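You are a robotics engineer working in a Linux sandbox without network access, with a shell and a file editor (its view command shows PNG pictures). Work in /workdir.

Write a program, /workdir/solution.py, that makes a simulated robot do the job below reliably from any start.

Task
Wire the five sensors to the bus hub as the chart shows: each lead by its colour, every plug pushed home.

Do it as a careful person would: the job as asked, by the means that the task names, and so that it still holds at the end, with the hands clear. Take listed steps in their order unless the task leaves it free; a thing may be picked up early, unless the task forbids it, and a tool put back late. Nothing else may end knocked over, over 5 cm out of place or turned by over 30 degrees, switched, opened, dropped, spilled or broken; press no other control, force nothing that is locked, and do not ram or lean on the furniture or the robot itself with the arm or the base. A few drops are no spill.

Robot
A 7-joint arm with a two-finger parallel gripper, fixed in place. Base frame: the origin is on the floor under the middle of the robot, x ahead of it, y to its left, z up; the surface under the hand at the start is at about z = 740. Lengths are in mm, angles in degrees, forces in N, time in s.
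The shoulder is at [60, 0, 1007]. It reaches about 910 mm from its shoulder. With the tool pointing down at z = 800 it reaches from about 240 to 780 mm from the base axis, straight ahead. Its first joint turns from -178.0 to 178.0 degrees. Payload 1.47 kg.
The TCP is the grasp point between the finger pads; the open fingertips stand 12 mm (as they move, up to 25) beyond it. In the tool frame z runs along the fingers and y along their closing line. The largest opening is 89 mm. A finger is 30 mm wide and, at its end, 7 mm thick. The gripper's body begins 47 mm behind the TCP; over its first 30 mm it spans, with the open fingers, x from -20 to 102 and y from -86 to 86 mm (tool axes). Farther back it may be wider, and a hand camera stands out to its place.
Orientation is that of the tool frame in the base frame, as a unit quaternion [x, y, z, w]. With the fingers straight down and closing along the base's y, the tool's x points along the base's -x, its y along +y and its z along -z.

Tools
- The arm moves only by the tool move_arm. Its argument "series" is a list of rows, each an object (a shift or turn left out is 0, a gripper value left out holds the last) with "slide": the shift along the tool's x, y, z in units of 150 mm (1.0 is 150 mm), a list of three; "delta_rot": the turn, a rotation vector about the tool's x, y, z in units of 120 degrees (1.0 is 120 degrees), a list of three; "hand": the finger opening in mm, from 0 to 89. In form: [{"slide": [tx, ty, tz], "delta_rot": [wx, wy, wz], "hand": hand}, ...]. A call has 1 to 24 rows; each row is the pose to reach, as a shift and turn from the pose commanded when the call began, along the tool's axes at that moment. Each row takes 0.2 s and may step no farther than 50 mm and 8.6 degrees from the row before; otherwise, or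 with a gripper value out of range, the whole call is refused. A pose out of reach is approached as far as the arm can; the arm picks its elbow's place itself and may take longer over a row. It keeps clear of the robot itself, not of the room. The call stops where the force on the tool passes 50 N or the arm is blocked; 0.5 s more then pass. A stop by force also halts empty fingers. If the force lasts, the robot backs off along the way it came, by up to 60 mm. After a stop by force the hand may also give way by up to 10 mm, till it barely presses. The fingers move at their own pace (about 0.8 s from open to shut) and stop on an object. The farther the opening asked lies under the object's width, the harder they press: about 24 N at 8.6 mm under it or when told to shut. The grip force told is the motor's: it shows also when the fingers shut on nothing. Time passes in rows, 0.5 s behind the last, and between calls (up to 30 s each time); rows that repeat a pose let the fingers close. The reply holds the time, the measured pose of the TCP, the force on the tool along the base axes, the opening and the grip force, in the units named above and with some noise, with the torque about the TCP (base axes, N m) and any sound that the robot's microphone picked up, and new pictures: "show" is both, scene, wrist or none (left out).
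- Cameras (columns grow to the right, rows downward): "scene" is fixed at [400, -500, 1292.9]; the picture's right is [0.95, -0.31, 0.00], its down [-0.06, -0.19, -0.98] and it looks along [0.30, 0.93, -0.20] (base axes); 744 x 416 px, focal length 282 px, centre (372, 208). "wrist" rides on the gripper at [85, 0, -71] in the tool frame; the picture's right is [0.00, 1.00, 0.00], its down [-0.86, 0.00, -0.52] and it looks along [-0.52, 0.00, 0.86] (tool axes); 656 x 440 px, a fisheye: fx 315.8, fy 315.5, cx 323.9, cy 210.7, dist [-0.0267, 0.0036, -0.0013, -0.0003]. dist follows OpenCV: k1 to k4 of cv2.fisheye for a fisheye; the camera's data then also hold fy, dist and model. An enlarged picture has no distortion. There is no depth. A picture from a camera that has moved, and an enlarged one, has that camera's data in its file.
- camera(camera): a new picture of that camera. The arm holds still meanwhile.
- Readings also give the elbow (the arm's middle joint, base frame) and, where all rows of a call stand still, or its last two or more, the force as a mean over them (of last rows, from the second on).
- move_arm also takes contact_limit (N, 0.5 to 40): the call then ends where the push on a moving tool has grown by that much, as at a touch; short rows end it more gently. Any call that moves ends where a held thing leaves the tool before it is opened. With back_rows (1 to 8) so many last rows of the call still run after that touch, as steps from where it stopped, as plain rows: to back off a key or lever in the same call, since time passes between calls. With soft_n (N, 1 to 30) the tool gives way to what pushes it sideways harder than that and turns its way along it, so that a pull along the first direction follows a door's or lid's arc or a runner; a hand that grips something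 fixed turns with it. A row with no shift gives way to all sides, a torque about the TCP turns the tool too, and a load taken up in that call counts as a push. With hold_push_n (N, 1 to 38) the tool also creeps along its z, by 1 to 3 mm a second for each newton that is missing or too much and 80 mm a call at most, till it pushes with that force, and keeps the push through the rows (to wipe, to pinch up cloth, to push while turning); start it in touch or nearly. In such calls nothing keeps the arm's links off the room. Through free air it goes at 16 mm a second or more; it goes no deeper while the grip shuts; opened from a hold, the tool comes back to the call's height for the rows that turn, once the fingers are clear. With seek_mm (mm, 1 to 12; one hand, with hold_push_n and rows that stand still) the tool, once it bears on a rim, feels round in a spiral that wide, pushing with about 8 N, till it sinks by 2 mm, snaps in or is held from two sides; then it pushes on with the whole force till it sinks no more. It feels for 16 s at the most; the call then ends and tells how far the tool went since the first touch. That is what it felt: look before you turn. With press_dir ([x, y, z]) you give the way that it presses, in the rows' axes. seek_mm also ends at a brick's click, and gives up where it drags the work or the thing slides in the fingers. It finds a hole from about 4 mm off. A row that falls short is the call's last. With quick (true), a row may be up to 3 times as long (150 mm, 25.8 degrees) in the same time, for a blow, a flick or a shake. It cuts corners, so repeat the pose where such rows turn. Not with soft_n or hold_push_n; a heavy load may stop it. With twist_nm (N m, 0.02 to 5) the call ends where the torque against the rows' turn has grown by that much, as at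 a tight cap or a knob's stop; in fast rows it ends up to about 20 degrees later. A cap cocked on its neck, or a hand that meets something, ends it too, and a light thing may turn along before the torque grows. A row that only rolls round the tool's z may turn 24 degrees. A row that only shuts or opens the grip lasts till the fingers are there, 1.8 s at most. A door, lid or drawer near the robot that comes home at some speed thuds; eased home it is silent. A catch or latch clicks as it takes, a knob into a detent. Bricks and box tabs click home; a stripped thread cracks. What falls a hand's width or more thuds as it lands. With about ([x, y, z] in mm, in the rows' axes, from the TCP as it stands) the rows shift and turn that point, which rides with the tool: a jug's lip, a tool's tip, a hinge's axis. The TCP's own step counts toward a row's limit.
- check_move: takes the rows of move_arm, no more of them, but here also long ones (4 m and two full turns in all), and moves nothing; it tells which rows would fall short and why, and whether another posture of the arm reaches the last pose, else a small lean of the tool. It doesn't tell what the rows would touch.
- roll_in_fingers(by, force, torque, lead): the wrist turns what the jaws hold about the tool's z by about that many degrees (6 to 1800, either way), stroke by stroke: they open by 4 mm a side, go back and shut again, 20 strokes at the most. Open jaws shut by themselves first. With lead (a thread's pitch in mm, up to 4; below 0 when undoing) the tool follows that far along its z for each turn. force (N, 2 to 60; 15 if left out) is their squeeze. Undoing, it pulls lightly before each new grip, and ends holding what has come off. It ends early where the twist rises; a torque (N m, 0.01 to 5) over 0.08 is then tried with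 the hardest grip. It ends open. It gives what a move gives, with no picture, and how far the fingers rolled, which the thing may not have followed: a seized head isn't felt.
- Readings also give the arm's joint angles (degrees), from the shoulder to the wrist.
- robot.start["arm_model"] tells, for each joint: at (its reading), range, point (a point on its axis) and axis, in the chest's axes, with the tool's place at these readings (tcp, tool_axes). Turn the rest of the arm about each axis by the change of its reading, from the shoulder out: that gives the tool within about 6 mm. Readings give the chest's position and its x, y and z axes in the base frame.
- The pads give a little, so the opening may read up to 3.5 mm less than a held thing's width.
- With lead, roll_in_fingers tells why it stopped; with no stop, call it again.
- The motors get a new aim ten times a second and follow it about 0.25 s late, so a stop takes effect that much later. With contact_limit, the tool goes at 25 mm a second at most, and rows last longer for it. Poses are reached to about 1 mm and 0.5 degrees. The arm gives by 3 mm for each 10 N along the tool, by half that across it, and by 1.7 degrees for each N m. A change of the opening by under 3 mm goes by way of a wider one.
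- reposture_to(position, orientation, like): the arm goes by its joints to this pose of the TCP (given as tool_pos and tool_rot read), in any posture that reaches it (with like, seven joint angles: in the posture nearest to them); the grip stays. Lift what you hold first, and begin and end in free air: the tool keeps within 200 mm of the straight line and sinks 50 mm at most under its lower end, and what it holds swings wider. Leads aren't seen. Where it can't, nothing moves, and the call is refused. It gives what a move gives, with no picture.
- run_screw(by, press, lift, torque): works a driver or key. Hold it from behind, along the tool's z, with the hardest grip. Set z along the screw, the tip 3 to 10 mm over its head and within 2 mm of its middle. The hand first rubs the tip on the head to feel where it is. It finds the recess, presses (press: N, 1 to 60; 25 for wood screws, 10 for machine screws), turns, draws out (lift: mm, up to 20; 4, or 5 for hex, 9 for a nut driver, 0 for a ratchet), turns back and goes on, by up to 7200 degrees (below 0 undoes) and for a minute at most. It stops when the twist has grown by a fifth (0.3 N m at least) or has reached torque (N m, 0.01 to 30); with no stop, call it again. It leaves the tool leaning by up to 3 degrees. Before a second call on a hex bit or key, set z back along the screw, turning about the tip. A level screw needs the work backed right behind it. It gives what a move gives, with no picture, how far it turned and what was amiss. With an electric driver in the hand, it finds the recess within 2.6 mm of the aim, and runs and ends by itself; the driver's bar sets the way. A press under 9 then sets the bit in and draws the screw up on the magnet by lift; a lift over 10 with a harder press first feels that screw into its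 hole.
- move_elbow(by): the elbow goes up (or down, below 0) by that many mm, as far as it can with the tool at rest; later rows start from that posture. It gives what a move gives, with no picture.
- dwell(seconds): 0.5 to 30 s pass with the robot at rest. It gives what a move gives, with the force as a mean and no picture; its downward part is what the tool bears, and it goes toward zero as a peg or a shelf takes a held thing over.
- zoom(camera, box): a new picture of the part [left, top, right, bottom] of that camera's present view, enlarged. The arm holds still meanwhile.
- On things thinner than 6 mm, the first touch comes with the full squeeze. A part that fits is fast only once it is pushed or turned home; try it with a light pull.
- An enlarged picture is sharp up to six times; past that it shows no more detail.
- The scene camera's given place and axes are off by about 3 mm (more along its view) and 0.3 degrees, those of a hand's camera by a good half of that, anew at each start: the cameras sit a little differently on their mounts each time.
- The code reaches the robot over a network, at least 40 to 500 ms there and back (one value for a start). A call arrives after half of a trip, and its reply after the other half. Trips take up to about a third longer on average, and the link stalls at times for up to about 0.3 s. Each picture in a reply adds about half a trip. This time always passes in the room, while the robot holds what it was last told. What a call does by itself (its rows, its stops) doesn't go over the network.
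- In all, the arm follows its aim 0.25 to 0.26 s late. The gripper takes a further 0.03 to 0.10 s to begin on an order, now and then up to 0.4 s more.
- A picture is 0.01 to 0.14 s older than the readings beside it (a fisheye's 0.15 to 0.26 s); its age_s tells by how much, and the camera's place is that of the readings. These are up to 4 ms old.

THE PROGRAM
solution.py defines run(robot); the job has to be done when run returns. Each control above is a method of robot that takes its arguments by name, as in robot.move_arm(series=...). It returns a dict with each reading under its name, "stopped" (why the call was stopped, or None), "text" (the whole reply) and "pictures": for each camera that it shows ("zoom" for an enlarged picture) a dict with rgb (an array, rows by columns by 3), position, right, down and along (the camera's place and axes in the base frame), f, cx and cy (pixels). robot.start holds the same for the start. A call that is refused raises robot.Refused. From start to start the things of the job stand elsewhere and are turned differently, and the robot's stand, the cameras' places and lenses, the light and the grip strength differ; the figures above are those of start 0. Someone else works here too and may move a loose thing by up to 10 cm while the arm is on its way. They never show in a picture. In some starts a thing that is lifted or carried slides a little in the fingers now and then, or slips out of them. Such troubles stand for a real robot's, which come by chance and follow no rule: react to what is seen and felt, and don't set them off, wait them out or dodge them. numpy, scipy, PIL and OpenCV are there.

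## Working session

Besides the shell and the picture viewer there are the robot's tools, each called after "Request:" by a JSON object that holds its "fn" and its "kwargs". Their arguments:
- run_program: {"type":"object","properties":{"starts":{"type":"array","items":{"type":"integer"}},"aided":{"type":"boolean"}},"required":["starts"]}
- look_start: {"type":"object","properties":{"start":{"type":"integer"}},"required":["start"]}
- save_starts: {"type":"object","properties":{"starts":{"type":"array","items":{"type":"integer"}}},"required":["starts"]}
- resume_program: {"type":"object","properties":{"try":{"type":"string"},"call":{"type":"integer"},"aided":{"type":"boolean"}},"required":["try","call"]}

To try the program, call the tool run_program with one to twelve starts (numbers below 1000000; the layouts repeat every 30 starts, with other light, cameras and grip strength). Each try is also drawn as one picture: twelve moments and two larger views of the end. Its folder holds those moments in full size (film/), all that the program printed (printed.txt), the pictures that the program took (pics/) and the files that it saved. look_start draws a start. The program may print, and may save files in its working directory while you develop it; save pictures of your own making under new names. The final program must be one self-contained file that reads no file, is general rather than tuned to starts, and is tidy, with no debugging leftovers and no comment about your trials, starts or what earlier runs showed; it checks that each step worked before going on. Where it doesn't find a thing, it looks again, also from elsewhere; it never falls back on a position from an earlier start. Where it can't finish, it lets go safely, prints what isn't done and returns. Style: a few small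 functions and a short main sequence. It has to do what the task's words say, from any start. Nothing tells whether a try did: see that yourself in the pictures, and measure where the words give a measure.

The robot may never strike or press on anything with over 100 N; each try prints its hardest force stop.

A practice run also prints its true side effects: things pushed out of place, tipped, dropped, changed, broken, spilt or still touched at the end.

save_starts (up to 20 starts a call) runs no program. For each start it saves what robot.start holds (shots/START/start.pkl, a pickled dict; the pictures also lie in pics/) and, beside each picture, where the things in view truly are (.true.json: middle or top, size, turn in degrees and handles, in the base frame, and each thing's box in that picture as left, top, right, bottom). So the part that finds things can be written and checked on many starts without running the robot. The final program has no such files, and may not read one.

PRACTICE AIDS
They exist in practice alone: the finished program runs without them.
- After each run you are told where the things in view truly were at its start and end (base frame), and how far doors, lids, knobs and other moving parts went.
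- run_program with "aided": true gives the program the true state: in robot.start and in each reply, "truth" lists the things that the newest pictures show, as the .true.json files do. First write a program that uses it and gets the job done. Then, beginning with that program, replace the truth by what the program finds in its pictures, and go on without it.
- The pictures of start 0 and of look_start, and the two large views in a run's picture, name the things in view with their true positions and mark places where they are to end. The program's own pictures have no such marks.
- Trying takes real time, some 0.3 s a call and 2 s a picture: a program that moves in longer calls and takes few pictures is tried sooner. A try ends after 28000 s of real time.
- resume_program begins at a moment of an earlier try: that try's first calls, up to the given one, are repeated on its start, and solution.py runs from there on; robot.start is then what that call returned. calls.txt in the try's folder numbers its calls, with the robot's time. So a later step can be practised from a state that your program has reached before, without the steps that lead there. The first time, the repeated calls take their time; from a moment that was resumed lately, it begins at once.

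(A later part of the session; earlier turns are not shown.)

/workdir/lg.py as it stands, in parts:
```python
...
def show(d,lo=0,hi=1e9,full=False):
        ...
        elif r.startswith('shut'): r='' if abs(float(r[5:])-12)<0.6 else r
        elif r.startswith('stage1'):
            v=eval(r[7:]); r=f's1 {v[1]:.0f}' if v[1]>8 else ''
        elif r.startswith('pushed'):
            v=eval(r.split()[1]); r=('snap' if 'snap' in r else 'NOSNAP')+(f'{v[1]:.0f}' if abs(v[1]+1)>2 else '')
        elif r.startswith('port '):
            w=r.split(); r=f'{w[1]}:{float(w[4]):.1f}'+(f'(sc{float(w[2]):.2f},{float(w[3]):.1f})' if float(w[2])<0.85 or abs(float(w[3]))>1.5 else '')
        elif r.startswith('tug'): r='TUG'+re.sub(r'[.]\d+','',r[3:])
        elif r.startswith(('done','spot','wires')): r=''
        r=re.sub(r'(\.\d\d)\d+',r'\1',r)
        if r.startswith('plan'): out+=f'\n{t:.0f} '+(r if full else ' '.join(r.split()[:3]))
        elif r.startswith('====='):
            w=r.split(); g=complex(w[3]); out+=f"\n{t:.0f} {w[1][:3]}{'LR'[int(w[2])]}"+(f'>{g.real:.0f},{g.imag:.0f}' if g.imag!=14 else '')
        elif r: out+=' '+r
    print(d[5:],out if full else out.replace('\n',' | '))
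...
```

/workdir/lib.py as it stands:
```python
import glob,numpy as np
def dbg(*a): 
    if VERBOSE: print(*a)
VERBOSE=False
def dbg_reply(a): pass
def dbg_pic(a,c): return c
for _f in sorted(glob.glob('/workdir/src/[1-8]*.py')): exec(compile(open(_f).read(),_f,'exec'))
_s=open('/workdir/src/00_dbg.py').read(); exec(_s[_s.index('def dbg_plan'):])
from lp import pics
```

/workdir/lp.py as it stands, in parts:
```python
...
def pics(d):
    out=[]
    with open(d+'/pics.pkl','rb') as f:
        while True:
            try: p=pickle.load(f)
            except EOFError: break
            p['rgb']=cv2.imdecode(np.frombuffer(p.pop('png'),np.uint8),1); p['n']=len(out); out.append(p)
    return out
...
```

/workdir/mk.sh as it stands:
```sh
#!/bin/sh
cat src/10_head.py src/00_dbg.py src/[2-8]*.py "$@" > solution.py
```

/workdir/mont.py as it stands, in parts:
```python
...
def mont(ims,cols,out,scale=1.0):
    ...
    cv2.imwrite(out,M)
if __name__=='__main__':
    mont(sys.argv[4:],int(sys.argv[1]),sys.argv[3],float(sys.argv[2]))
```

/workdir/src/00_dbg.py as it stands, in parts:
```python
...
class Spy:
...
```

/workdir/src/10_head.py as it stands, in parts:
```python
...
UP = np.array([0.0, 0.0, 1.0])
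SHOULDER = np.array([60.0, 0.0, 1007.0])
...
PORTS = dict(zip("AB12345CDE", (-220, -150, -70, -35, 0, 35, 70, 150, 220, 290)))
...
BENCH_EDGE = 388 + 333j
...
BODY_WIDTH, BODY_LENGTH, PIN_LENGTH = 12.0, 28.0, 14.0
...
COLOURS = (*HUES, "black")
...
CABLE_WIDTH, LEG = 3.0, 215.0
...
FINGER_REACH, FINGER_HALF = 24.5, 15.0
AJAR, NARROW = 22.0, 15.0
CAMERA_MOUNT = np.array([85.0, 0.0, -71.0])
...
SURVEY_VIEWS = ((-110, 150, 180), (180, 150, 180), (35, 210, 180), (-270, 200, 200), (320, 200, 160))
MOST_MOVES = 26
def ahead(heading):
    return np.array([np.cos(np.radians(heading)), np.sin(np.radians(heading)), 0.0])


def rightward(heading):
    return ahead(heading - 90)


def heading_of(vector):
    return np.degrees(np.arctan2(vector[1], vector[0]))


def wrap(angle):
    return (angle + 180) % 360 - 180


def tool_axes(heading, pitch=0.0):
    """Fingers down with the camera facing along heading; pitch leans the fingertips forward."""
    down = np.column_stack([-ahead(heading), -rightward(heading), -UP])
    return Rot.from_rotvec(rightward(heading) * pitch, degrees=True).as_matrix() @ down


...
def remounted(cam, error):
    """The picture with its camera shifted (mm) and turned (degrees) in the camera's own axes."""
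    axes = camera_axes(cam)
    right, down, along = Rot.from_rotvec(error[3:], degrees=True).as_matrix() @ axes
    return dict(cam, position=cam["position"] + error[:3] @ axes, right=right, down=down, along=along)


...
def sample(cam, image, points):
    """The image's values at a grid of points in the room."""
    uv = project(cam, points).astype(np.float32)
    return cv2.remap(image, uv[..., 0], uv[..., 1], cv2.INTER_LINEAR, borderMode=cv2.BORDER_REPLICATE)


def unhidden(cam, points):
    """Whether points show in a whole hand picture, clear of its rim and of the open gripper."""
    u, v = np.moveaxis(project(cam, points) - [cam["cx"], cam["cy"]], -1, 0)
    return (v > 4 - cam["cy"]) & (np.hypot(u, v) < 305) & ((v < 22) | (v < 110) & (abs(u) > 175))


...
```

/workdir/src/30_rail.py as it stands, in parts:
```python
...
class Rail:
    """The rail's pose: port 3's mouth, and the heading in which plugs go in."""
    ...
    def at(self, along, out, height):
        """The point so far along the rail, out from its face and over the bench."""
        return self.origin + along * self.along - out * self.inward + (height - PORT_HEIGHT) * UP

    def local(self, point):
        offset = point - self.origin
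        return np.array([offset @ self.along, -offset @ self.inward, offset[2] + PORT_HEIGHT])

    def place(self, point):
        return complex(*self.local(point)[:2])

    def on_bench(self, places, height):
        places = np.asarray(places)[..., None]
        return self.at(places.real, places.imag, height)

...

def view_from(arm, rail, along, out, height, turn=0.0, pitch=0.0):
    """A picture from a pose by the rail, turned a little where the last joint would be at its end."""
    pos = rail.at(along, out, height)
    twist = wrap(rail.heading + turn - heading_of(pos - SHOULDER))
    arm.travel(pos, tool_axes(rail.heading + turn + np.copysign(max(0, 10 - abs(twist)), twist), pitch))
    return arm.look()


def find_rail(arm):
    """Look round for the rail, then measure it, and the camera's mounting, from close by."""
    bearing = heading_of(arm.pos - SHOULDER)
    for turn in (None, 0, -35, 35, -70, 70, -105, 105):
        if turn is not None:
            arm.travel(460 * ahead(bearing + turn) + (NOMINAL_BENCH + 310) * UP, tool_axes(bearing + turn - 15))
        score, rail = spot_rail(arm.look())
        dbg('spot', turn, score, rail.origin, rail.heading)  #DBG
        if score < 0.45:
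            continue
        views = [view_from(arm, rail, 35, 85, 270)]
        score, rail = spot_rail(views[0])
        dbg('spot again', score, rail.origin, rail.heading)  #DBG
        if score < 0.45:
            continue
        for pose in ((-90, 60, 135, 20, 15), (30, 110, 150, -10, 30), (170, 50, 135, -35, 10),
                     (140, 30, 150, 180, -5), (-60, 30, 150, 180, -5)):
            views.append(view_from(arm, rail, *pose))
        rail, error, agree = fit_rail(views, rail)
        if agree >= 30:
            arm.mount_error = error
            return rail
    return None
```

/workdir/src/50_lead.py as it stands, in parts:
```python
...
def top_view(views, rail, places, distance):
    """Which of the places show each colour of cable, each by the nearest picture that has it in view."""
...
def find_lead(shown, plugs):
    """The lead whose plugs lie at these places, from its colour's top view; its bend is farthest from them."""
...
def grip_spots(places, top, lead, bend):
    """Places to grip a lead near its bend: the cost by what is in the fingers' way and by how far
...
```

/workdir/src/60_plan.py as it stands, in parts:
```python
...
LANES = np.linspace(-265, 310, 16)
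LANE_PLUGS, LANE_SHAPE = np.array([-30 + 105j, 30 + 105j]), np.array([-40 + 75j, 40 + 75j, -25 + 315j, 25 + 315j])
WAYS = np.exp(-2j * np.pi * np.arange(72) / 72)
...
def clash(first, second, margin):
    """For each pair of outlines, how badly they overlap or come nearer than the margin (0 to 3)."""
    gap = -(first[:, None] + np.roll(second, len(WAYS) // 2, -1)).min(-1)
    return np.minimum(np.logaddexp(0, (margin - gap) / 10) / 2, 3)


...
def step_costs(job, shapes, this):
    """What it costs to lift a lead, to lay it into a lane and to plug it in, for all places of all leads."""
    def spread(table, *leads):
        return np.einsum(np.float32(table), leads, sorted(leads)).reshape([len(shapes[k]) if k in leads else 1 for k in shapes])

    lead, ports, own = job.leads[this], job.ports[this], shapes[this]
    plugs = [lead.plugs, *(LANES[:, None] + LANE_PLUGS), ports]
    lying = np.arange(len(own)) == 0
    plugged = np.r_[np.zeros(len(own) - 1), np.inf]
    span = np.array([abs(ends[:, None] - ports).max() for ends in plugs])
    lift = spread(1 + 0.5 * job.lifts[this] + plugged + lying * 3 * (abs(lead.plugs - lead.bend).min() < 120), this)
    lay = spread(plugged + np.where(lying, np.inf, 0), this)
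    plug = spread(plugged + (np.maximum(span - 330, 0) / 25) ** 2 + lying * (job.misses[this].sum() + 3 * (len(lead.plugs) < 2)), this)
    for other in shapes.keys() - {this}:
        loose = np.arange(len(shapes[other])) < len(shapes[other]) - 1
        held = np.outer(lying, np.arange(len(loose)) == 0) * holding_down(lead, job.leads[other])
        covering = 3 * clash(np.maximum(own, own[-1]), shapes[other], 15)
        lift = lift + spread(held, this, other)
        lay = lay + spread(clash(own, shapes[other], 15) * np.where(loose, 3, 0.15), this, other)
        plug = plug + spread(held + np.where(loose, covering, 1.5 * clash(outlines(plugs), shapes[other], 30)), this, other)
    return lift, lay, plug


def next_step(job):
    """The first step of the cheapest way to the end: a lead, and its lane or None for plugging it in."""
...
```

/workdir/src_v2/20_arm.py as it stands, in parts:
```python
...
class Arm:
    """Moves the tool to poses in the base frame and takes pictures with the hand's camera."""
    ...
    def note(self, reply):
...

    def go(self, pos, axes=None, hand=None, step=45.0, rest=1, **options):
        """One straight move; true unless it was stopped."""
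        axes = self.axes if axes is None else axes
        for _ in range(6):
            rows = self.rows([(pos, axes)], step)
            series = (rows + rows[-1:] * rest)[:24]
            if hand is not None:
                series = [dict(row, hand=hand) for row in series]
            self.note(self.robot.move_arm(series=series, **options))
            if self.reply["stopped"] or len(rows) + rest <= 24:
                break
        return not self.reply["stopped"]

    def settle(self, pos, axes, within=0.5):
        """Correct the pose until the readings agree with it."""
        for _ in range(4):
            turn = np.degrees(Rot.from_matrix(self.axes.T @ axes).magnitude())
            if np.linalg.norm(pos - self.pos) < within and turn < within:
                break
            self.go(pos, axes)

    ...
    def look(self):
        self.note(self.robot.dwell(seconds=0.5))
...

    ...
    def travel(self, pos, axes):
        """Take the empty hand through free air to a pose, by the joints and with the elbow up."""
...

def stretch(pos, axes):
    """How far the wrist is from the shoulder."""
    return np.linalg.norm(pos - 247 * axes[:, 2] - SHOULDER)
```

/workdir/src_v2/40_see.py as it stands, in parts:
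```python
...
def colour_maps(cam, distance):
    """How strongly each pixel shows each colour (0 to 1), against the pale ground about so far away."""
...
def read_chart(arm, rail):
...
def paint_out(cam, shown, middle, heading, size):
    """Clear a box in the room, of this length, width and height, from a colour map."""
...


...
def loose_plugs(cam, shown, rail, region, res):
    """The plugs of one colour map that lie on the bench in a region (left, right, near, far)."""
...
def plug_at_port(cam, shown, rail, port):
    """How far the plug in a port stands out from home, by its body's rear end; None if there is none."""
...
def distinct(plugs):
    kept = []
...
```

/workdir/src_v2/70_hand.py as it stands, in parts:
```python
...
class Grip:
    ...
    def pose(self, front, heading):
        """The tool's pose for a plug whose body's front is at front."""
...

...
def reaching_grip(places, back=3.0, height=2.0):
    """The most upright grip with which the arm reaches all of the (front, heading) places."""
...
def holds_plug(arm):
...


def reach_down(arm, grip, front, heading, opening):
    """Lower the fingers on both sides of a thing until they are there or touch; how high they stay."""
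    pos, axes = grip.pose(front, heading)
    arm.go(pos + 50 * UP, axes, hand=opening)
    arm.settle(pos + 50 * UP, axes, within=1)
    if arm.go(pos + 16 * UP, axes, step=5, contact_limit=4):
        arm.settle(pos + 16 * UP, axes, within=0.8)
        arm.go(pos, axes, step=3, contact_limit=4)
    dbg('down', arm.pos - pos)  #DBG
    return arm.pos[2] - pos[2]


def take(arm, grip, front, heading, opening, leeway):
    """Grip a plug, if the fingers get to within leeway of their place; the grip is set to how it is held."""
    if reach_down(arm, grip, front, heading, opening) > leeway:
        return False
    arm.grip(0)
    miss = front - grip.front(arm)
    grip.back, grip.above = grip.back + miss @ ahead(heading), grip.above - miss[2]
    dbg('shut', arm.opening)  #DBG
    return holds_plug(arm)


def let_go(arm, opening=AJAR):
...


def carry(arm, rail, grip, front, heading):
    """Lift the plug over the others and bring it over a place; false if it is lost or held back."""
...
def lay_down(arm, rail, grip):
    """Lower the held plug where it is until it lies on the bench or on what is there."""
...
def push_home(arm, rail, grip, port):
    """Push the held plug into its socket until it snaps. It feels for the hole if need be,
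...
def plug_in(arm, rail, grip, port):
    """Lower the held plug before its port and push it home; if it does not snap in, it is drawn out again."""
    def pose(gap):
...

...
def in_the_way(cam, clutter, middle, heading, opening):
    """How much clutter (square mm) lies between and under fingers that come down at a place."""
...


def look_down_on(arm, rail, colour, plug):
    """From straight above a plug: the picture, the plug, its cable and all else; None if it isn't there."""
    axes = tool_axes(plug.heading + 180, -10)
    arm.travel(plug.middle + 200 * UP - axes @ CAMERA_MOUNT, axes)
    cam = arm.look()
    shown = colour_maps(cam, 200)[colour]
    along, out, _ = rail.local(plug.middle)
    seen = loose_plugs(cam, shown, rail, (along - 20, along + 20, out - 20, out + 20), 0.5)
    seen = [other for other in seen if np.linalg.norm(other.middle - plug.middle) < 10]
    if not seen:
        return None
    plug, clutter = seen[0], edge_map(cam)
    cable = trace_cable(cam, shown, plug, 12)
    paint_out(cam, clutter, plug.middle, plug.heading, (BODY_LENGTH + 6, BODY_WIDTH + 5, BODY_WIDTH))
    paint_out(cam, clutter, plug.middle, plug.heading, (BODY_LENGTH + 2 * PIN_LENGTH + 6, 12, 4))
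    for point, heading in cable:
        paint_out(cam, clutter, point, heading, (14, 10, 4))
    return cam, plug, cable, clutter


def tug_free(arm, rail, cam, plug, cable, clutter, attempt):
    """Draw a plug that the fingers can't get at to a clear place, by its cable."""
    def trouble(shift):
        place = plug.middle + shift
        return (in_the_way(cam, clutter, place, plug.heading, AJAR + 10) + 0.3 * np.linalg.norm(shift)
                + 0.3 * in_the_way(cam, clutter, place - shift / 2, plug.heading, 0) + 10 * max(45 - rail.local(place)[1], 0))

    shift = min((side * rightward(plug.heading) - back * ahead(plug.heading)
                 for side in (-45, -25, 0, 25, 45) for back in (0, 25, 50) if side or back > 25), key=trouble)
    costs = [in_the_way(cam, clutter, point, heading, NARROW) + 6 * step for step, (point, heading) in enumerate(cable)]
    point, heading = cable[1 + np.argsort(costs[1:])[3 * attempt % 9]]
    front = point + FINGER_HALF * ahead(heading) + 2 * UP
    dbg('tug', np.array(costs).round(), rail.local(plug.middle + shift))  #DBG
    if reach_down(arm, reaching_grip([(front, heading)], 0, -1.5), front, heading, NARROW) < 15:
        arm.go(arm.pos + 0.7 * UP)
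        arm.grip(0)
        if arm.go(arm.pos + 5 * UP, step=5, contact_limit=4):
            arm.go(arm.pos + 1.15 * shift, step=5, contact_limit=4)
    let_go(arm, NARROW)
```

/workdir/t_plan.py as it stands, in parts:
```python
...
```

```bash
cd /workdir && python - <<'EOF'
s=open('src/20_arm.py').read()
old=s[s.index('    def go(self'):s.index('    def settle')]
new='''    def follow(self, poses, hand=None, step=45.0, **options):
        """Straight moves through the poses; true unless they were stopped."""
        for _ in range(6):
            rows = self.rows(poses, step)
            series = [row if hand is None else dict(row, hand=hand) for row in (rows + rows[-1:])[:24]]
            self.note(self.robot.move_arm(series=series, **options))
            if self.reply["stopped"] or len(rows) < 24:
                break
            poses = poses[-1:]
        return not self.reply["stopped"]

    def go(self, pos, axes=None, **options):
        return self.follow([(pos, self.axes if axes is None else axes)], **options)

'''
s=s.replace(old,new)
open('src/20_arm.py','w').write(s)

s=open('src/30_rail.py').read()
old=s[s.index('def view_from'):s.index('def find_rail')]
new='''def view_from(arm, rail, along, out, height, turn=0.0, pitch=0.0):
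    pos = rail.at(along, out, height)
    arm.travel(pos, tool_axes(wrist_allows(pos, rail.heading + turn), pitch))
    return arm.look()


'''
s=s.replace(old,new)
open('src/30_rail.py','w').write(s)

s=open('src/20_arm.py').read()
s=s.replace('''def stretch(pos, axes):''','''def wrist_allows(pos, heading):
    """The hand's heading, turned a little where the last joint would be at its end."""
    twist = wrap(heading - heading_of(pos - SHOULDER))
    return heading + np.copysign(max(0, 10 - abs(twist)), twist)


def view_over(arm, point, heading):
    """A picture from 200 mm straight above a point."""
    axes = tool_axes(wrist_allows(point, heading), -12)
    arm.travel(point + 200 * UP - axes @ CAMERA_MOUNT, axes)
    return arm.look()


def stretch(pos, axes):''')
open('src/20_arm.py','w').write(s)

s=open('src/70_hand.py').read()
s=s.replace('''    axes = tool_axes(plug.heading + 180, -10)
    arm.travel(plug.middle + 200 * UP - axes @ CAMERA_MOUNT, axes)
    cam = arm.look()
''','''    cam = view_over(arm, plug.middle, plug.heading + 180)
''')
old=s[s.index('    front = point + FINGER_HALF'):]
new='''    dbg('tug', np.array(costs).round(), rail.local(plug.middle + shift))  #DBG
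    if pinch(arm, point - 2.5 * UP, heading + 180) and arm.go(arm.pos + 5 * UP, step=5, contact_limit=4):
        arm.go(arm.pos + 1.15 * shift, step=5, contact_limit=4)
    let_go(arm, NARROW)
'''
s=s.replace(old,new)
s=s.replace('''def reach_down(arm, grip, front, heading, opening):
    """Lower the fingers on both sides of a thing until they are there or touch; how high they stay."""
    pos, axes = grip.pose(front, heading)
''','''def reach_down(arm, pos, axes, opening):
    """Lower the fingers on both sides of a thing until they are there or touch; how high they stay."""
''')
s=s.replace("reach_down(arm, grip, front, heading, opening) > leeway","reach_down(arm, *grip.pose(front, heading), opening) > leeway")
open('src/70_hand.py','w').write(s)
EOF
cat > src/75_lift.py <<'EOF'

# ---------------------------------------------------------------- handling a cable

HANG_HEIGHT, NEAREST_REACH = 320.0, 255.0


def holding_pose(point, axes):
    """The pose with the fingertips at a point, leaning outward as far as is needed to reach it."""
    for lean in range(0, 45, 5):
        leaning = Rot.from_rotvec(rightward(heading_of(point - SHOULDER)) * lean, degrees=True).as_matrix() @ axes
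        pos = point - (FINGER_REACH - CABLE_WIDTH / 2) * leaning[:, 2]
        if stretch(pos, leaning) < 690:
            break
    return pos, leaning


def holds_cable(arm):
    return abs(arm.opening - CABLE_WIDTH) < 1.5


def pinch(arm, point, heading):
    """Grip a cable that runs along heading, on the bench or drooping over its edge."""
    pos, axes = holding_pose(point - 3 * UP, tool_axes(heading))
    if reach_down(arm, pos, axes, NARROW) > 15:
        return False
    if not arm.reply["stopped"]:
        arm.go(pos - 10 * UP, axes, step=3, contact_limit=4)
    arm.go(arm.pos + 0.7 * UP)
    arm.grip(0)
    dbg('pinch', arm.opening, arm.pos[2] - pos[2])  #DBG
    return holds_cable(arm)


def find_grip(arm, rail, this, lead, attempt):
    """From above a lead's bend: where to grip it, and the heading from there into the bend; None if nowhere."""
    bend = rail.on_bench(lead.bend, CABLE_WIDTH / 2)
    outward = heading_of(bend)
    cam = view_over(arm, bend + max(NEAREST_REACH + 40 - np.hypot(*bend[:2]), 0) * ahead(outward), outward + 90)
    places = lead.bend + np.arange(-80, 81) + 1j * np.arange(-80, 81)[:, None]
    spots = [(cost, rail.on_bench(spot, CABLE_WIDTH / 2), rail.heading - 90 - np.degrees(np.angle(inward)))
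             for cost, spot, inward in grip_spots(places, top_view([cam], rail, places, 200), this, lead.bend)]
    spots = sorted((spot for spot in spots if np.hypot(*spot[1][:2]) > NEAREST_REACH), key=lambda spot: spot[0])
    for _ in range(attempt % 3):
        spots = [spot for spot in spots if np.linalg.norm(spot[1] - spots[0][1]) > 15] or spots
    if spots: dbg('spot at', round(spots[0][0]), rail.local(spots[0][1])[:2].round(), round(wrap(spots[0][2] - rail.heading)), 'bend', np.round(lead.bend))  #DBG
    return spots[0][1:] if spots else None


def lift_into_lane(arm, rail, lead, point, heading, lane):
    """Lift a lead by its bend until its plugs hang free, and lay it down with its plugs toward the rail."""
    def spare_turn(side):
        twist = (heading + side - heading_of(point - SHOULDER)) % 360
        later = twist + wrap(rail.heading - heading) + wrap(heading_of(point - SHOULDER) - heading_of(over - SHOULDER))
        return min(180 - abs(twist - 180), 180 - abs(later - 180), 30)

    over = rail.at(lane, 130, HANG_HEIGHT)
    side = max((90, -90), key=spare_turn)
    first, last = tool_axes(heading + side), tool_axes(rail.heading + side)
    arm.travel(*holding_pose(point + 110 * UP, first))
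    done = pinch(arm, point, heading + side)
    if done:
        way = rail.on_bench(lead.plugs.mean(), CABLE_WIDTH / 2) - point
        rise = [point + part * way + height * UP for part, height in ((0, 30), (0.15, 140), (0.55, 230), (0.6, HANG_HEIGHT))]
        arc = [rail.at(lane, 65 + 250 * np.sin(angle), 8 + 240 * np.cos(angle)) for angle in np.radians(range(0, 91, 15))]
        done = (arm.follow([holding_pose(place, first) for place in rise], contact_limit=7) and holds_cable(arm)
                and arm.go(*holding_pose(over, last), contact_limit=7) and holds_cable(arm))
        dbg('carried', done)  #DBG
        if done:
            arm.follow([holding_pose(place, last) for place in arc], contact_limit=7)
        elif holds_cable(arm):
            arm.go(*holding_pose(point + 10 * UP, first), contact_limit=7)
    let_go(arm, NARROW)
    return done
EOF
cat > src/80_job.py <<'EOF'

# ---------------------------------------------------------------- the job

class Job:
    """What is known of the five leads, and of the ten plugs by (lead, end)."""

    def __init__(self, rail, chart):
        self.rail, self.chart = rail, np.array(chart)
        self.ports = np.vectorize(PORTS.get)(self.chart)
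        self.seated = np.zeros(self.chart.shape, bool)
        self.misses = np.zeros(self.chart.shape, int)
        self.lifts = np.zeros(len(COLOURS), int)
        self.failed_lifts = np.zeros(len(COLOURS), int)
        self.loose, self.leads = {}, {}

    def undone(self):
        return [f"{COLOURS[lead]} to {self.chart[lead, end]}" for lead, end in np.argwhere(~self.seated)]


def find_plugs(arm, job, leads, least):
    """Find the loose plugs of some leads, from further places as long as one is missing or doubtful."""
    rail, views = job.rail, []
    found = {lead: [] for lead in leads if not job.seated[lead].all()}
    for along, out, turn in SURVEY_VIEWS:
        views.append(view_from(arm, rail, along, out, 260, turn, -5))
        maps = colour_maps(views[-1], 330)
        region = max(along - 280, -400), min(along + 280, 440), max(out - 150, 8), BENCH_EDGE.imag
        for lead in found:
            shown = maps[COLOURS[lead]]
            for port in job.chart[lead, job.seated[lead]]:
                paint_out(views[-1], shown, rail.port(port) - BODY_LENGTH / 2 * rail.inward, rail.heading, (44, 15, 15))
            if sum(plug.score > 0.85 for plug in found[lead]) < np.sum(~job.seated[lead]):
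                found[lead] = distinct(found[lead] + loose_plugs(views[-1], shown, rail, region, 1.0))
        if len(views) >= least and all(sum(plug.score > 0.8 for plug in found[lead]) >= np.sum(~job.seated[lead]) for lead in found):
            break
    job.loose = {}
    for lead, plugs in found.items():
        ends = np.flatnonzero(~job.seated[lead])
        plugs = sorted(plugs[:len(ends)], key=lambda plug: plug.middle @ rail.along)
        job.loose.update({(lead, end): plug for end, plug in zip(ends, plugs)})
    dbg('SEEN', len(views), ' '.join(f"{COLOURS[l][:3]}({rail.local(p.middle)[0]:.0f},{rail.local(p.middle)[1]:.0f},{wrap(p.heading - rail.heading):.0f}|{p.score:.2f})" for (l, e), p in job.loose.items()))  #DBG
    return views


def survey(arm, job):
    """Find how all the leads lie."""
    top = top_view(find_plugs(arm, job, range(len(COLOURS)), 4), job.rail, BENCH, 330)
    job.leads = {}
    for lead, shown in enumerate(top):
        plugs = [job.rail.place(plug.middle) for key, plug in job.loose.items() if key[0] == lead]
        plugs += list(job.ports[lead, job.seated[lead]] + 1j * BODY_LENGTH)
        if plugs:
            job.leads[lead] = find_lead(shown, plugs)


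def connect(arm, job, lead, end):
    """Take a loose plug to its port; if it doesn't go in, it is laid back."""
    rail, port = job.rail, job.chart[lead, end]
    dbg('=====', COLOURS[lead], end, 14j)  #DBG
    job.misses[lead, end] += 1
    sight = look_down_on(arm, rail, COLOURS[lead], job.loose[lead, end])
    if sight is None:
        dbg('not there')  #DBG
        return
    cam, plug, cable, clutter = sight
    trouble, opening, back = min((in_the_way(cam, clutter, plug.middle - (1 + back) * ahead(plug.heading), plug.heading, opening)
                                  + 2 * back + AJAR - opening, opening, back)
                                 for opening in (AJAR, NARROW + 2) for back in (3, 7, 11))
    dbg('trouble', trouble, opening, back, 'score', plug.score, 'at', rail.local(plug.middle)[:2], wrap(plug.heading - rail.heading))  #DBG
    if trouble > 30 and job.misses[lead, end] % 2 == 0:
        tug_free(arm, rail, *sight, job.misses[lead, end] // 2 - 1)
        return
    source = plug.middle + BODY_LENGTH / 2 * ahead(plug.heading), plug.heading
    target = rail.port(port) - (PIN_LENGTH + 18) * rail.inward, rail.heading
    height = 2.0 if trouble < 40 else 4.5
    grip = reaching_grip([source, target], back, height)
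    if take(arm, grip, *source, opening, 8 - height):
        job.seated[lead, end] = carry(arm, rail, grip, *target) and plug_in(arm, rail, grip, port)
        if not job.seated[lead, end] and holds_plug(arm):
            carry(arm, rail, grip, *source)
            lay_down(arm, rail, grip)
    let_go(arm, max(opening, NARROW + 4))


def plug_in_lead(arm, job, lead):
    """Both plugs of a lead, first the one on the side to which the lead has to go."""
    rightmost_first = job.ports[lead].mean() > job.leads[lead].plugs.real.mean()
    for count, end in enumerate(end for end in ((1, 0) if rightmost_first else (0, 1)) if not job.seated[lead, end]):
        if count:
            find_plugs(arm, job, [lead], 1)
        if (lead, end) in job.loose:
            connect(arm, job, lead, end)
        if not job.seated[lead, end]:
            break


def move_lead(arm, job, lead, lane):
    dbg('=====', COLOURS[lead], 0, complex(lane, 315))  #DBG
    spot = find_grip(arm, job.rail, lead, job.leads[lead], job.failed_lifts[lead])
    job.lifts[lead] += 1
    if spot and lift_into_lane(arm, job.rail, job.leads[lead], *spot, lane):
        job.misses[lead], job.failed_lifts[lead] = 0, 0
    else:
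        job.failed_lifts[lead] += 1


def check_port(arm, job, lead, end):
    """Whether a port has its plug, home. One that stands out, or is in doubt, is gripped and pushed."""
    rail, port = job.rail, job.chart[lead, end]
    cam = view_from(arm, rail, PORTS[port], 95, 135, 180, -10)
    gap = plug_at_port(cam, colour_maps(cam, 190)[COLOURS[lead]], rail, port)
    if gap is None and not job.seated[lead, end]:
        return False
    if gap is not None and gap < 1.5 and job.seated[lead, end]:
        return True
    front = rail.port(port) - (gap or 0) * rail.inward
    grip = reaching_grip([(front, rail.heading)], 6)
    home = take(arm, grip, front, rail.heading, AJAR, 4) and (
        push_home(arm, rail, grip, port) or rail.local(grip.front(arm))[1] < 0.5)
    let_go(arm)
    return home


def wire_up(arm, job):
    for _ in range(MOST_MOVES):
        if job.misses.sum() > 18: return  #DBG
        if job.seated.all():
            for key in np.ndindex(job.seated.shape):
                job.seated[key] = check_port(arm, job, *key)
            if job.seated.all():
                return
        survey(arm, job)
        begun = [lead for lead, end in job.loose if job.seated[lead].any() and job.misses[lead, end] < 4]
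        untouched = [lead for lead in job.leads if not job.seated[lead].any()]
        if begun:
            plug_in_lead(arm, job, begun[0])
        elif untouched:
            lead, lane = next_step(job)
            plug_in_lead(arm, job, lead) if lane is None else move_lead(arm, job, lead, lane)
        elif job.loose:
            plug_in_lead(arm, job, min(job.loose, key=lambda key: job.misses[key])[0])
        else:
            for key in map(tuple, np.argwhere(~job.seated)):
                job.seated[key] = check_port(arm, job, *key)


def run(robot):
    robot = Spy(robot)  #DBG
    arm = Arm(robot)
    rail = find_rail(arm)
    arm.dbg_rail = rail and (rail.origin, rail.heading)  #DBG
    chart = rail and read_chart(arm, rail)
    if not chart:
        print("Not done: no lead is plugged in, as the", "chart can't be read." if rail else "rail isn't found.")
        return
    job = Job(rail, chart)
    arm.grip(AJAR)
    wire_up(arm, job)
    arm.go(arm.pos + 80 * UP)
    print("Not done: " + ", ".join(job.undone()) if job.undone() else "All ten plugs are home.")
EOF
sed -i 's/^SURVEY_VIEWS = .*/SURVEY_VIEWS = ((180, 150, 180), (-110, 150, 180), (-110, 290, 180), (180, 290, 180),\n                (35, 190, 180), (-270, 200, 200), (320, 200, 160))/; s/^MOST_MOVES = .*/MOST_MOVES = 20/' src/10_head.py
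grep -n "rest=" src/*.py; ./mk.sh; python -c "import solution"; rm -f log.txt; cat > ortho.py <<'EOF'
# ortho.py cols scale run:lo:hi  -> fused top views of the surveys
import sys
from lib import *
from mont import mont
def fuse(views, rail):
    pts = rail.on_bench(BENCH[:385,20:],2)
    dist = np.array([np.linalg.norm(pts-c['position'],axis=-1)+1e4*~unhidden(c,pts) for c in views]); best=dist.argmin(0)
    ims=np.array([sample(c,c['rgb'],pts) for c in views])
    a=np.ascontiguousarray(np.take_along_axis(ims,best[None,...,None],0)[0][:,:,::-1])
    cv2.putText(a,f"{views[0]['n']} t{views[-1]['t']:.0f}",(4,375),0,1.2,(0,0,255),2); return a
def surveys(P):
    loc=lambda p:Rail(*p['rail']).local(p['pos'])
    return [i for i in range(len(P)-3) if P[i]['rail'] and all(abs(loc(P[i+k])-[*SURVEY_VIEWS[k][:2],260]).max()<12 for k in range(4))]
if __name__=='__main__':
    ims=[]
    for a in sys.argv[3:]:
        d,lo,hi=(a+':0:9999').split(':')[:3]; P=pics('runs/'+d.replace('_','_start'))
        ims+=[fuse(P[i:i+4],Rail(*P[i]['rail'])) for i in surveys(P) if float(lo)<=P[i+3]['t']<=float(hi)]
    mont(ims,int(sys.argv[1]),'v/a.png',float(sys.argv[2]))
EOF
sed -i "s/elif r.startswith(('done','spot','wires')): r=''/elif r.startswith('spot at'): r=r[8:].replace('.0','').replace(' bend ','b')\n        elif r.startswith(('done','spot','wires','carried True')): r=''/" lg.py
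```

```text
(no output)
```

Request:
{"fn": "run_program", "kwargs": {"starts": [158,152], "aided": true}}

```text
start 158: the program ran to its end; ended at 845 s after 456 calls; force stops 0; side effects: none; picture: runs/018_start158/film.png
truly, at the start (base frame, mm): red lead middle [440.0, 211.0, 743.0]; red plug middle [566.0, 185.0, 746.0], turned -117.0 degrees; red plug middle [549.0, 139.0, 746.0], turned -107.0 degrees; yellow lead middle [356.0, -218.0, 742.0]; yellow plug middle [462.0, -142.0, 746.0], turned -65.0 degrees; yellow plug middle [482.0, -186.0, 746.0], turned -65.0 degrees; green lead middle [368.0, -99.0, 742.0]; green plug middle [484.0, -40.0, 746.0], turned -74.0 degrees; green plug middle [497.0, -87.0, 746.0], turned -74.0 degrees; blue lead middle [439.0, 189.0, 744.0]; blue plug middle [530.0, 284.0, 746.0], turned -59.0 degrees; blue plug middle [556.0, 242.0, 746.0], turned -52.0 degrees; black lead middle [364.0, 2.0, 742.0]; black plug middle [477.0, 67.0, 746.0], turned -71.0 degrees; black plug middle [493.0, 21.0, 746.0], turned -71.0 degrees
truly, at the end (base frame, mm): red lead middle [453.0, 176.0, 769.0]; red plug middle [578.0, 210.0, 772.0], turned 60.0 degrees; red plug middle [578.0, 130.0, 772.0], turned 87.0 degrees; yellow lead middle [469.0, -36.0, 778.0]; yellow plug middle [578.0, 95.0, 772.0], turned -90.0 degrees; yellow plug middle [578.0, -160.0, 772.0], turned -90.0 degrees; green lead middle [463.0, 169.0, 757.0]; green plug middle [578.0, 280.0, 772.0], turned -90.0 degrees; green plug middle [578.0, 60.0, 772.0], turned -90.0 degrees; blue lead middle [469.0, -101.0, 779.0]; blue plug middle [578.0, 25.0, 772.0], turned -90.0 degrees; blue plug middle [578.0, -230.0, 772.0],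 turned -90.0 degrees; black lead middle [463.0, -49.0, 763.0]; black plug middle [578.0, -10.0, 772.0], turned -90.0 degrees; black plug middle [578.0, -90.0, 772.0], turned -90.0 degrees
All ten plugs are home.

start 152: the program ran to its end; ended at 1110 s after 498 calls; force stops 0; side effects: none; picture: runs/018_start152/film.png
truly, at the start (base frame, mm): red lead middle [248.0, 485.0, 742.0]; red plug middle [285.0, 610.0, 746.0], turned -26.0 degrees; red plug middle [327.0, 588.0, 746.0], turned -28.0 degrees; yellow lead middle [447.0, 160.0, 742.0]; yellow plug middle [475.0, 286.0, 746.0], turned -23.0 degrees; yellow plug middle [519.0, 268.0, 746.0], turned -23.0 degrees; green lead middle [338.0, 407.0, 742.0]; green plug middle [456.0, 460.0, 746.0], turned -76.0 degrees; green plug middle [467.0, 414.0, 746.0], turned -76.0 degrees; blue lead middle [88.0, 524.0, 742.0]; blue plug middle [178.0, 618.0, 746.0], turned -54.0 degrees; blue plug middle [205.0, 579.0, 746.0], turned -54.0 degrees; black lead middle [295.0, 458.0, 744.0]; black plug middle [392.0, 544.0, 746.0], turned -57.0 degrees; black plug middle [416.0, 507.0, 746.0], turned -60.0 degrees; orange brush block middle [46.0, 718.0, 777.0], turned -45.0 degrees
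truly, at the end (base frame, mm): red lead middle [237.0, 544.0, 754.0]; red plug middle [296.0, 663.0, 772.0], turned -45.0 degrees; red plug middle [352.0, 607.0, 772.0], turned -45.0 degrees; yellow lead middle [391.0, 415.0, 754.0]; yellow plug middle [377.0, 582.0, 772.0], turned -45.0 degrees; yellow plug middle [557.0, 402.0, 772.0], turned -45.0 degrees; green lead middle [244.0, 552.0, 757.0]; green plug middle [246.0, 713.0, 772.0], turned -45.0 degrees; green plug middle [402.0, 557.0, 772.0], turned -45.0 degrees; blue lead middle [439.0, 366.0, 757.0]; blue plug middle [426.0, 532.0, 772.0], turned -45.0 degrees; blue plug middle [607.0, 352.0, 772.0], turned -45.0 degrees; black lead middle [386.0, 396.0, 754.0]; black plug middle [451.0, 508.0, 772.0], turned -45.0 degrees; black plug middle [508.0, 451.0, 772.0], turned -45.0 degrees
All ten plugs are home.
```

```bash
cd /workdir; python lg.py 018_158 018_152; python ortho.py 4 0.56 018_158 018_152
```

```text
018_start158  #6 rail [585.84,60.41,771.97,0.01,0.65,0.65,-0.07,0.2,-0.01,-0.17] 56 56 rms 0.16 #12 | 66 plan 6.4 7 | 66 greL>-265,315 #13 8 [186,303] 26b(182+305j)^ dn3.9 pinch 3.0 3.93 #17 | 161 plan 6.6 7 | 161 blaR #18 @[41,97]19^ s1 11 seek snap #19 | 203 blaL #20 @[-3,110]39^ snap #24 | 257 plan 6.3 6 | 257 yelL #25 @[204,128]25^ snap #26 | 306 yelR #27 @[226,112]-48^ s1 11 seek snap #31 | 358 plan 5.9 5 | 358 bluL>310,315 #32 2 [-81,220] 29b(-82+220j)^ dn3.8 pinch 2.8 3.83 #36 | 451 plan 2.1 4 | 451 greL>-265,315 #37 1 [-268,320] -14b(-268+320j)^ dn3.7 pinch 3.2 3.53 #41 | 533 plan 1.7 3 | 533 redL #42 @[-114,33]-16^ snap #43 | 576 redR #44 @[-78,50]-29^^ snap #48 | 622 plan 0.4 2 | 622 greR #49 @[-218,123]8^ snap #51 | 674 greL #52 @[-297,116]67^ s1 12 seek snap #56 | 730 plan 0.2 1 | 730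 bluL #57 @[251,119]1^ snap #58 | 775 bluR #59 @[346,107]-70^ snap #60 B:-0.5 #61 1:-0.5 #62 2:-0.5 #63 D:-0.5 #64 A:-1.0 #65 3:-1.5 #66 4:-1.0 #67 E:-1.0 #68 5:-0.5 #69 C:0.5
018_start152  #6 rail [407.31,562.3,772.23,45.01,2.92,0.25,-4.22,-0.09,-0.01,0.11] 56 56 rms 0.17 #12 | 62 plan 14.4 9 | 62 yelL>195,315 #13 21 [339,342] 7b(343+341j)^ dn3.4 pinch 2.5 4.37 #17 | 149 plan 11.0 8 | 149 blaL>310,315 #18 42 [-42,228] -67b(-29+240j)^ dn3.6 pinch 3.0 4.67 #22 | 252 plan 7.0 8 | 252 greL>-265,315 #23 11 [15,236] -23b(11+234j)^ dn3.8 pinch 2.5 4.47 #27 | 350 plan 6.8 7 | 350 yelL>80,315 #28 4 [212,317] 23b(210+316j)^ dn3.6 pinch 2.5 4.47 #32 | 436 plan 6.1 6 | 436 yelR #33 @[123,121]8^ snap #34 | 482 yelL #35 @[38,103]32^ snap #39 | 539 plan 5.3 5 | 539 blaL #40 @[243,146]-0^ s1 13 seek snap #41 | 590 blaR #42 @[326,88]-54^ snap #46 | 650 plan 5.0 4 | 650 bluL>310,315 #47 3 [-218,339] -17b(-216+340j)^ dn3.7 pinch 2.3 4.57 #51 | 755 plan 0.3 3 | 755 redL #52 @[-117,58]19^ snap #53 | 805 redR #54 @[-73,42]6^ snap #58 | 859 plan 0.1 2 | 859 greR #59 @[-223,133]-6^ snap #61 | 916 greL #62 @[-278,109]61^ snap #66 | 972 plan 0.0 1 | 972 bluL #67 @[266,120]-8^ s1 12 seek snap #68 | 1029 bluR #69 @[334,108]-65^ snap #70 B:-0.5 #71 1:-0.5 #72 2:-0.5 #73 D:-0.5 #74 A:-1.0 #75 3:-1.0 #76 4:-0.5 #77 E:-1.0 #78 5:0.0 #79 C:1.5
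```

View /workdir/v/a.png

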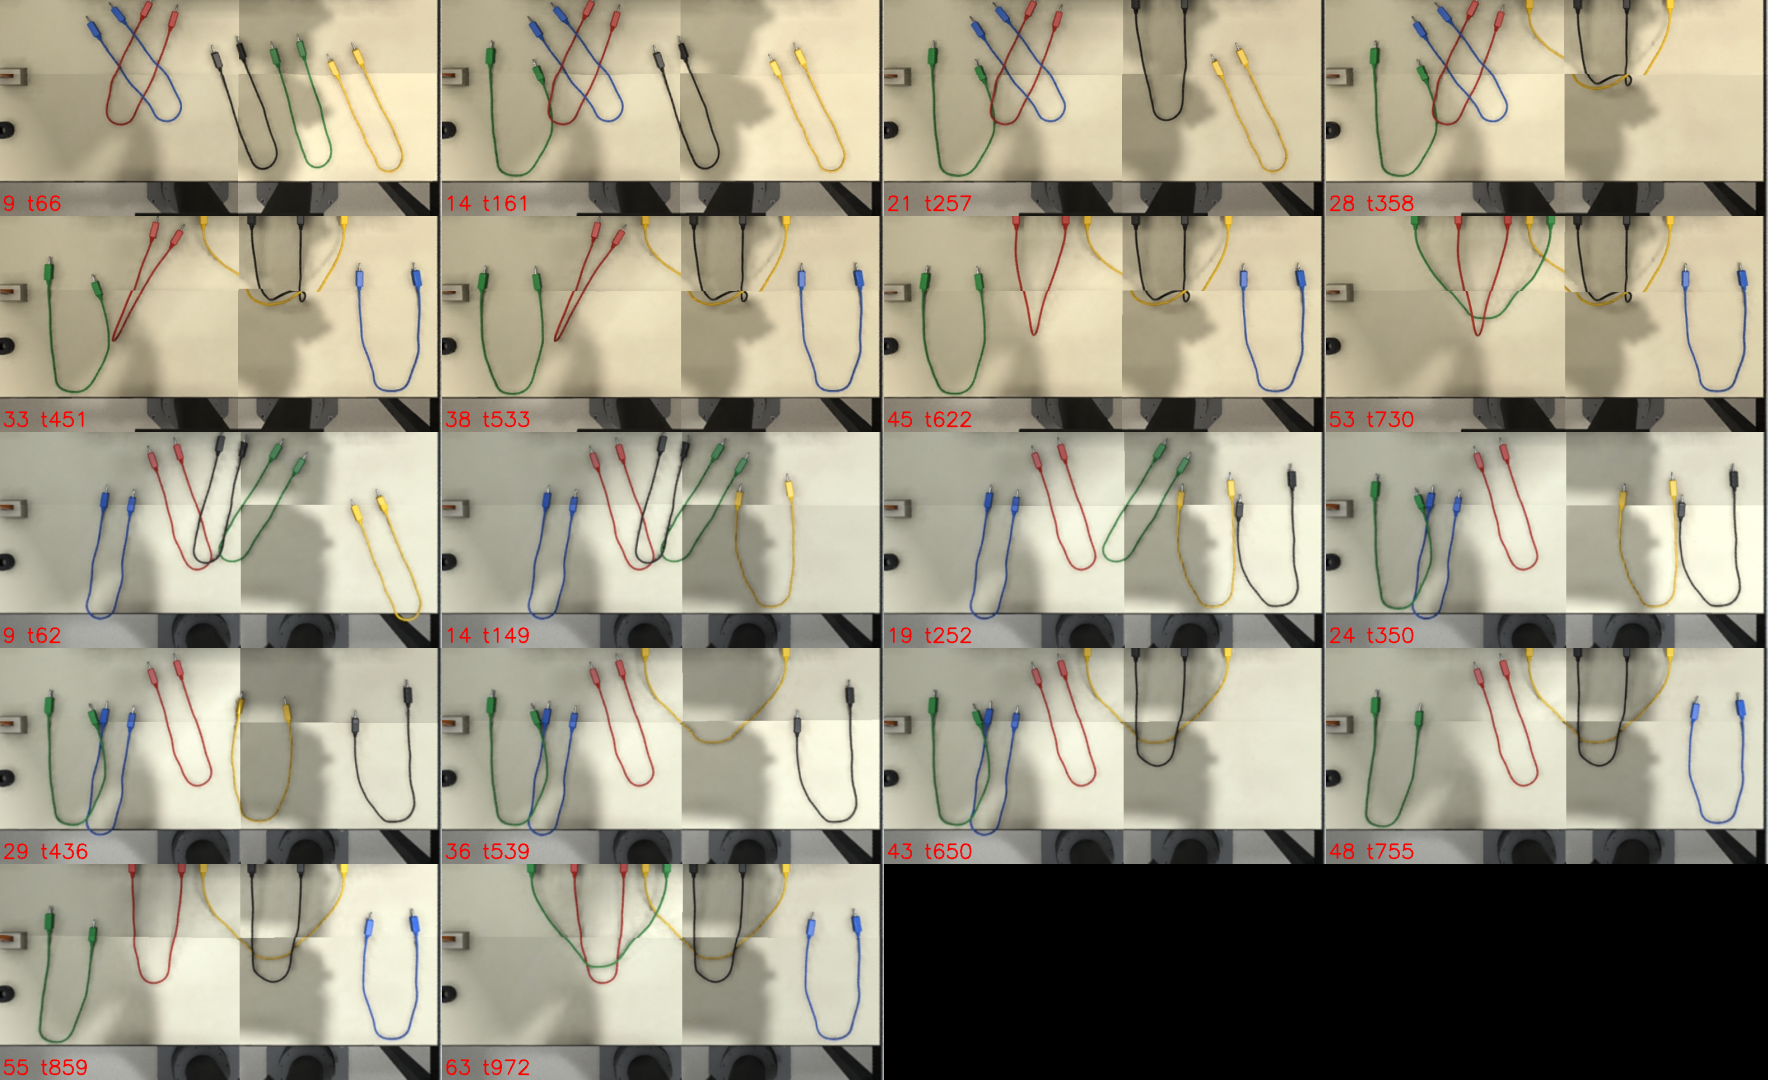

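```bash
cd /workdir && python - <<'EOF'
s=open('src/60_plan.py').read()
s=s.replace("np.array([-30 + 105j, 30 + 105j]), np.array([-40 + 75j, 40 + 75j, -25 + 315j, 25 + 315j])","np.array([-45 + 110j, 45 + 110j]), np.array([-52 + 90j, 52 + 90j, -45 + 310j, 45 + 310j])")
s=s.replace("(np.maximum(span - 330, 0) / 25) ** 2","(np.maximum(span - 335, 0) / 25) ** 2")
s=s.replace("lay = lay + spread(clash(own, shapes[other], 15)","lay = lay + spread(clash(own, shapes[other], 8)")
open('src/60_plan.py','w').write(s)
s=open('src/80_job.py').read()
s=s.replace('''    top = top_view(find_plugs(arm, job, range(len(COLOURS)), 4), job.rail, BENCH, 330)
    job.leads = {}
    for lead, shown in enumerate(top):
''','''    views = find_plugs(arm, job, range(len(COLOURS)), 4)
    missing = {lead for lead, end in np.argwhere(~job.seated) if (lead, end) not in job.loose}
    if check_ports(arm, job, [(lead, end) for lead, end in np.argwhere(~job.seated) if lead in missing]):
        views = find_plugs(arm, job, range(len(COLOURS)), 4)
    job.leads = {}
    for lead, shown in enumerate(top_view(views, job.rail, BENCH, 330)):
''')
s=s.replace('''def wire_up(arm, job):''','''def check_ports(arm, job, keys):
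    """Correct what is known of these ports; true if any was not as thought."""
    before = job.seated.copy()
    for key in keys:
        job.seated[key] = check_port(arm, job, *key)
    return (job.seated != before).any()


def wire_up(arm, job):''')
s=s.replace('''        if job.seated.all():
            for key in np.ndindex(job.seated.shape):
                job.seated[key] = check_port(arm, job, *key)
            if job.seated.all():
                return
''','''        if job.seated.all() and not check_ports(arm, job, np.ndindex(job.seated.shape)):
            return
''')
s=s.replace('''        else:
            for key in map(tuple, np.argwhere(~job.seated)):
                job.seated[key] = check_port(arm, job, *key)
''','')
open('src/80_job.py','w').write(s)
EOF
python t_plan.py 122 123 128 131 132 133 137 143 148 149; ./mk.sh
```

```text
122 plan 15.7 8 gre>-265(9.9) bla>118(3.4) bla(0.0) yel(1.1) blu>310(1.0) red(0.3) gre(0.0) blu(0.1)
123 plan 6.2 8 red(1.6) blu>-150(1.5) gre>-265(1.8) bla(0.2) yel(0.0) blu>310(1.0) gre(0.0) blu(0.1)
128 plan 6.9 8 gre>-265(3.4) bla(0.1) yel(0.2) blu>310(2.0) red>-112(1.0) red(0.1) gre(0.0) blu(0.1)
131 plan 7.0 8 gre>-265(1.9) bla(0.1) yel>233(1.0) yel(0.4) blu>310(3.2) red(0.2) gre(0.0) blu(0.1)
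132 plan 6.2 7 blu>310(1.8) red(0.0) gre>-265(2.9) bla(0.1) gre(0.0) yel(1.4) blu(0.1)
133 plan 10.4 10 blu>-265(1.0) bla>310(1.5) red(0.0) gre>-112(5.4) yel(0.4) bla(0.0) blu>310(1.0) gre>-265(1.0) gre(0.0) blu(0.1)
137 plan 5.2 8 red(0.0) gre>-150(2.7) bla(0.0) yel(0.4) blu>310(1.0) gre>-265(1.0) gre(0.0) blu(0.1)
143 plan 8.1 10 blu>-265(1.0) red(0.1) gre>-112(2.9) yel>233(1.0) bla(0.5) yel(0.5) blu>310(1.0) gre>-265(1.0) gre(0.0) blu(0.1)
148 plan 12.4 12 gre>195(1.6) bla>80(4.6) blu>-265(1.0) red>-112(1.0) red(0.0) gre>-112(1.5) bla(0.0) yel(0.5) blu>310(1.0) gre>-265(1.0) gre(0.0) blu(0.1)
149 plan 8.4 8 gre>-265(1.5) bla>80(1.0) bla(0.1) yel(1.0) blu>310(3.7) red(1.1) gre(0.0) blu(0.1)
1.0049962997436523
```

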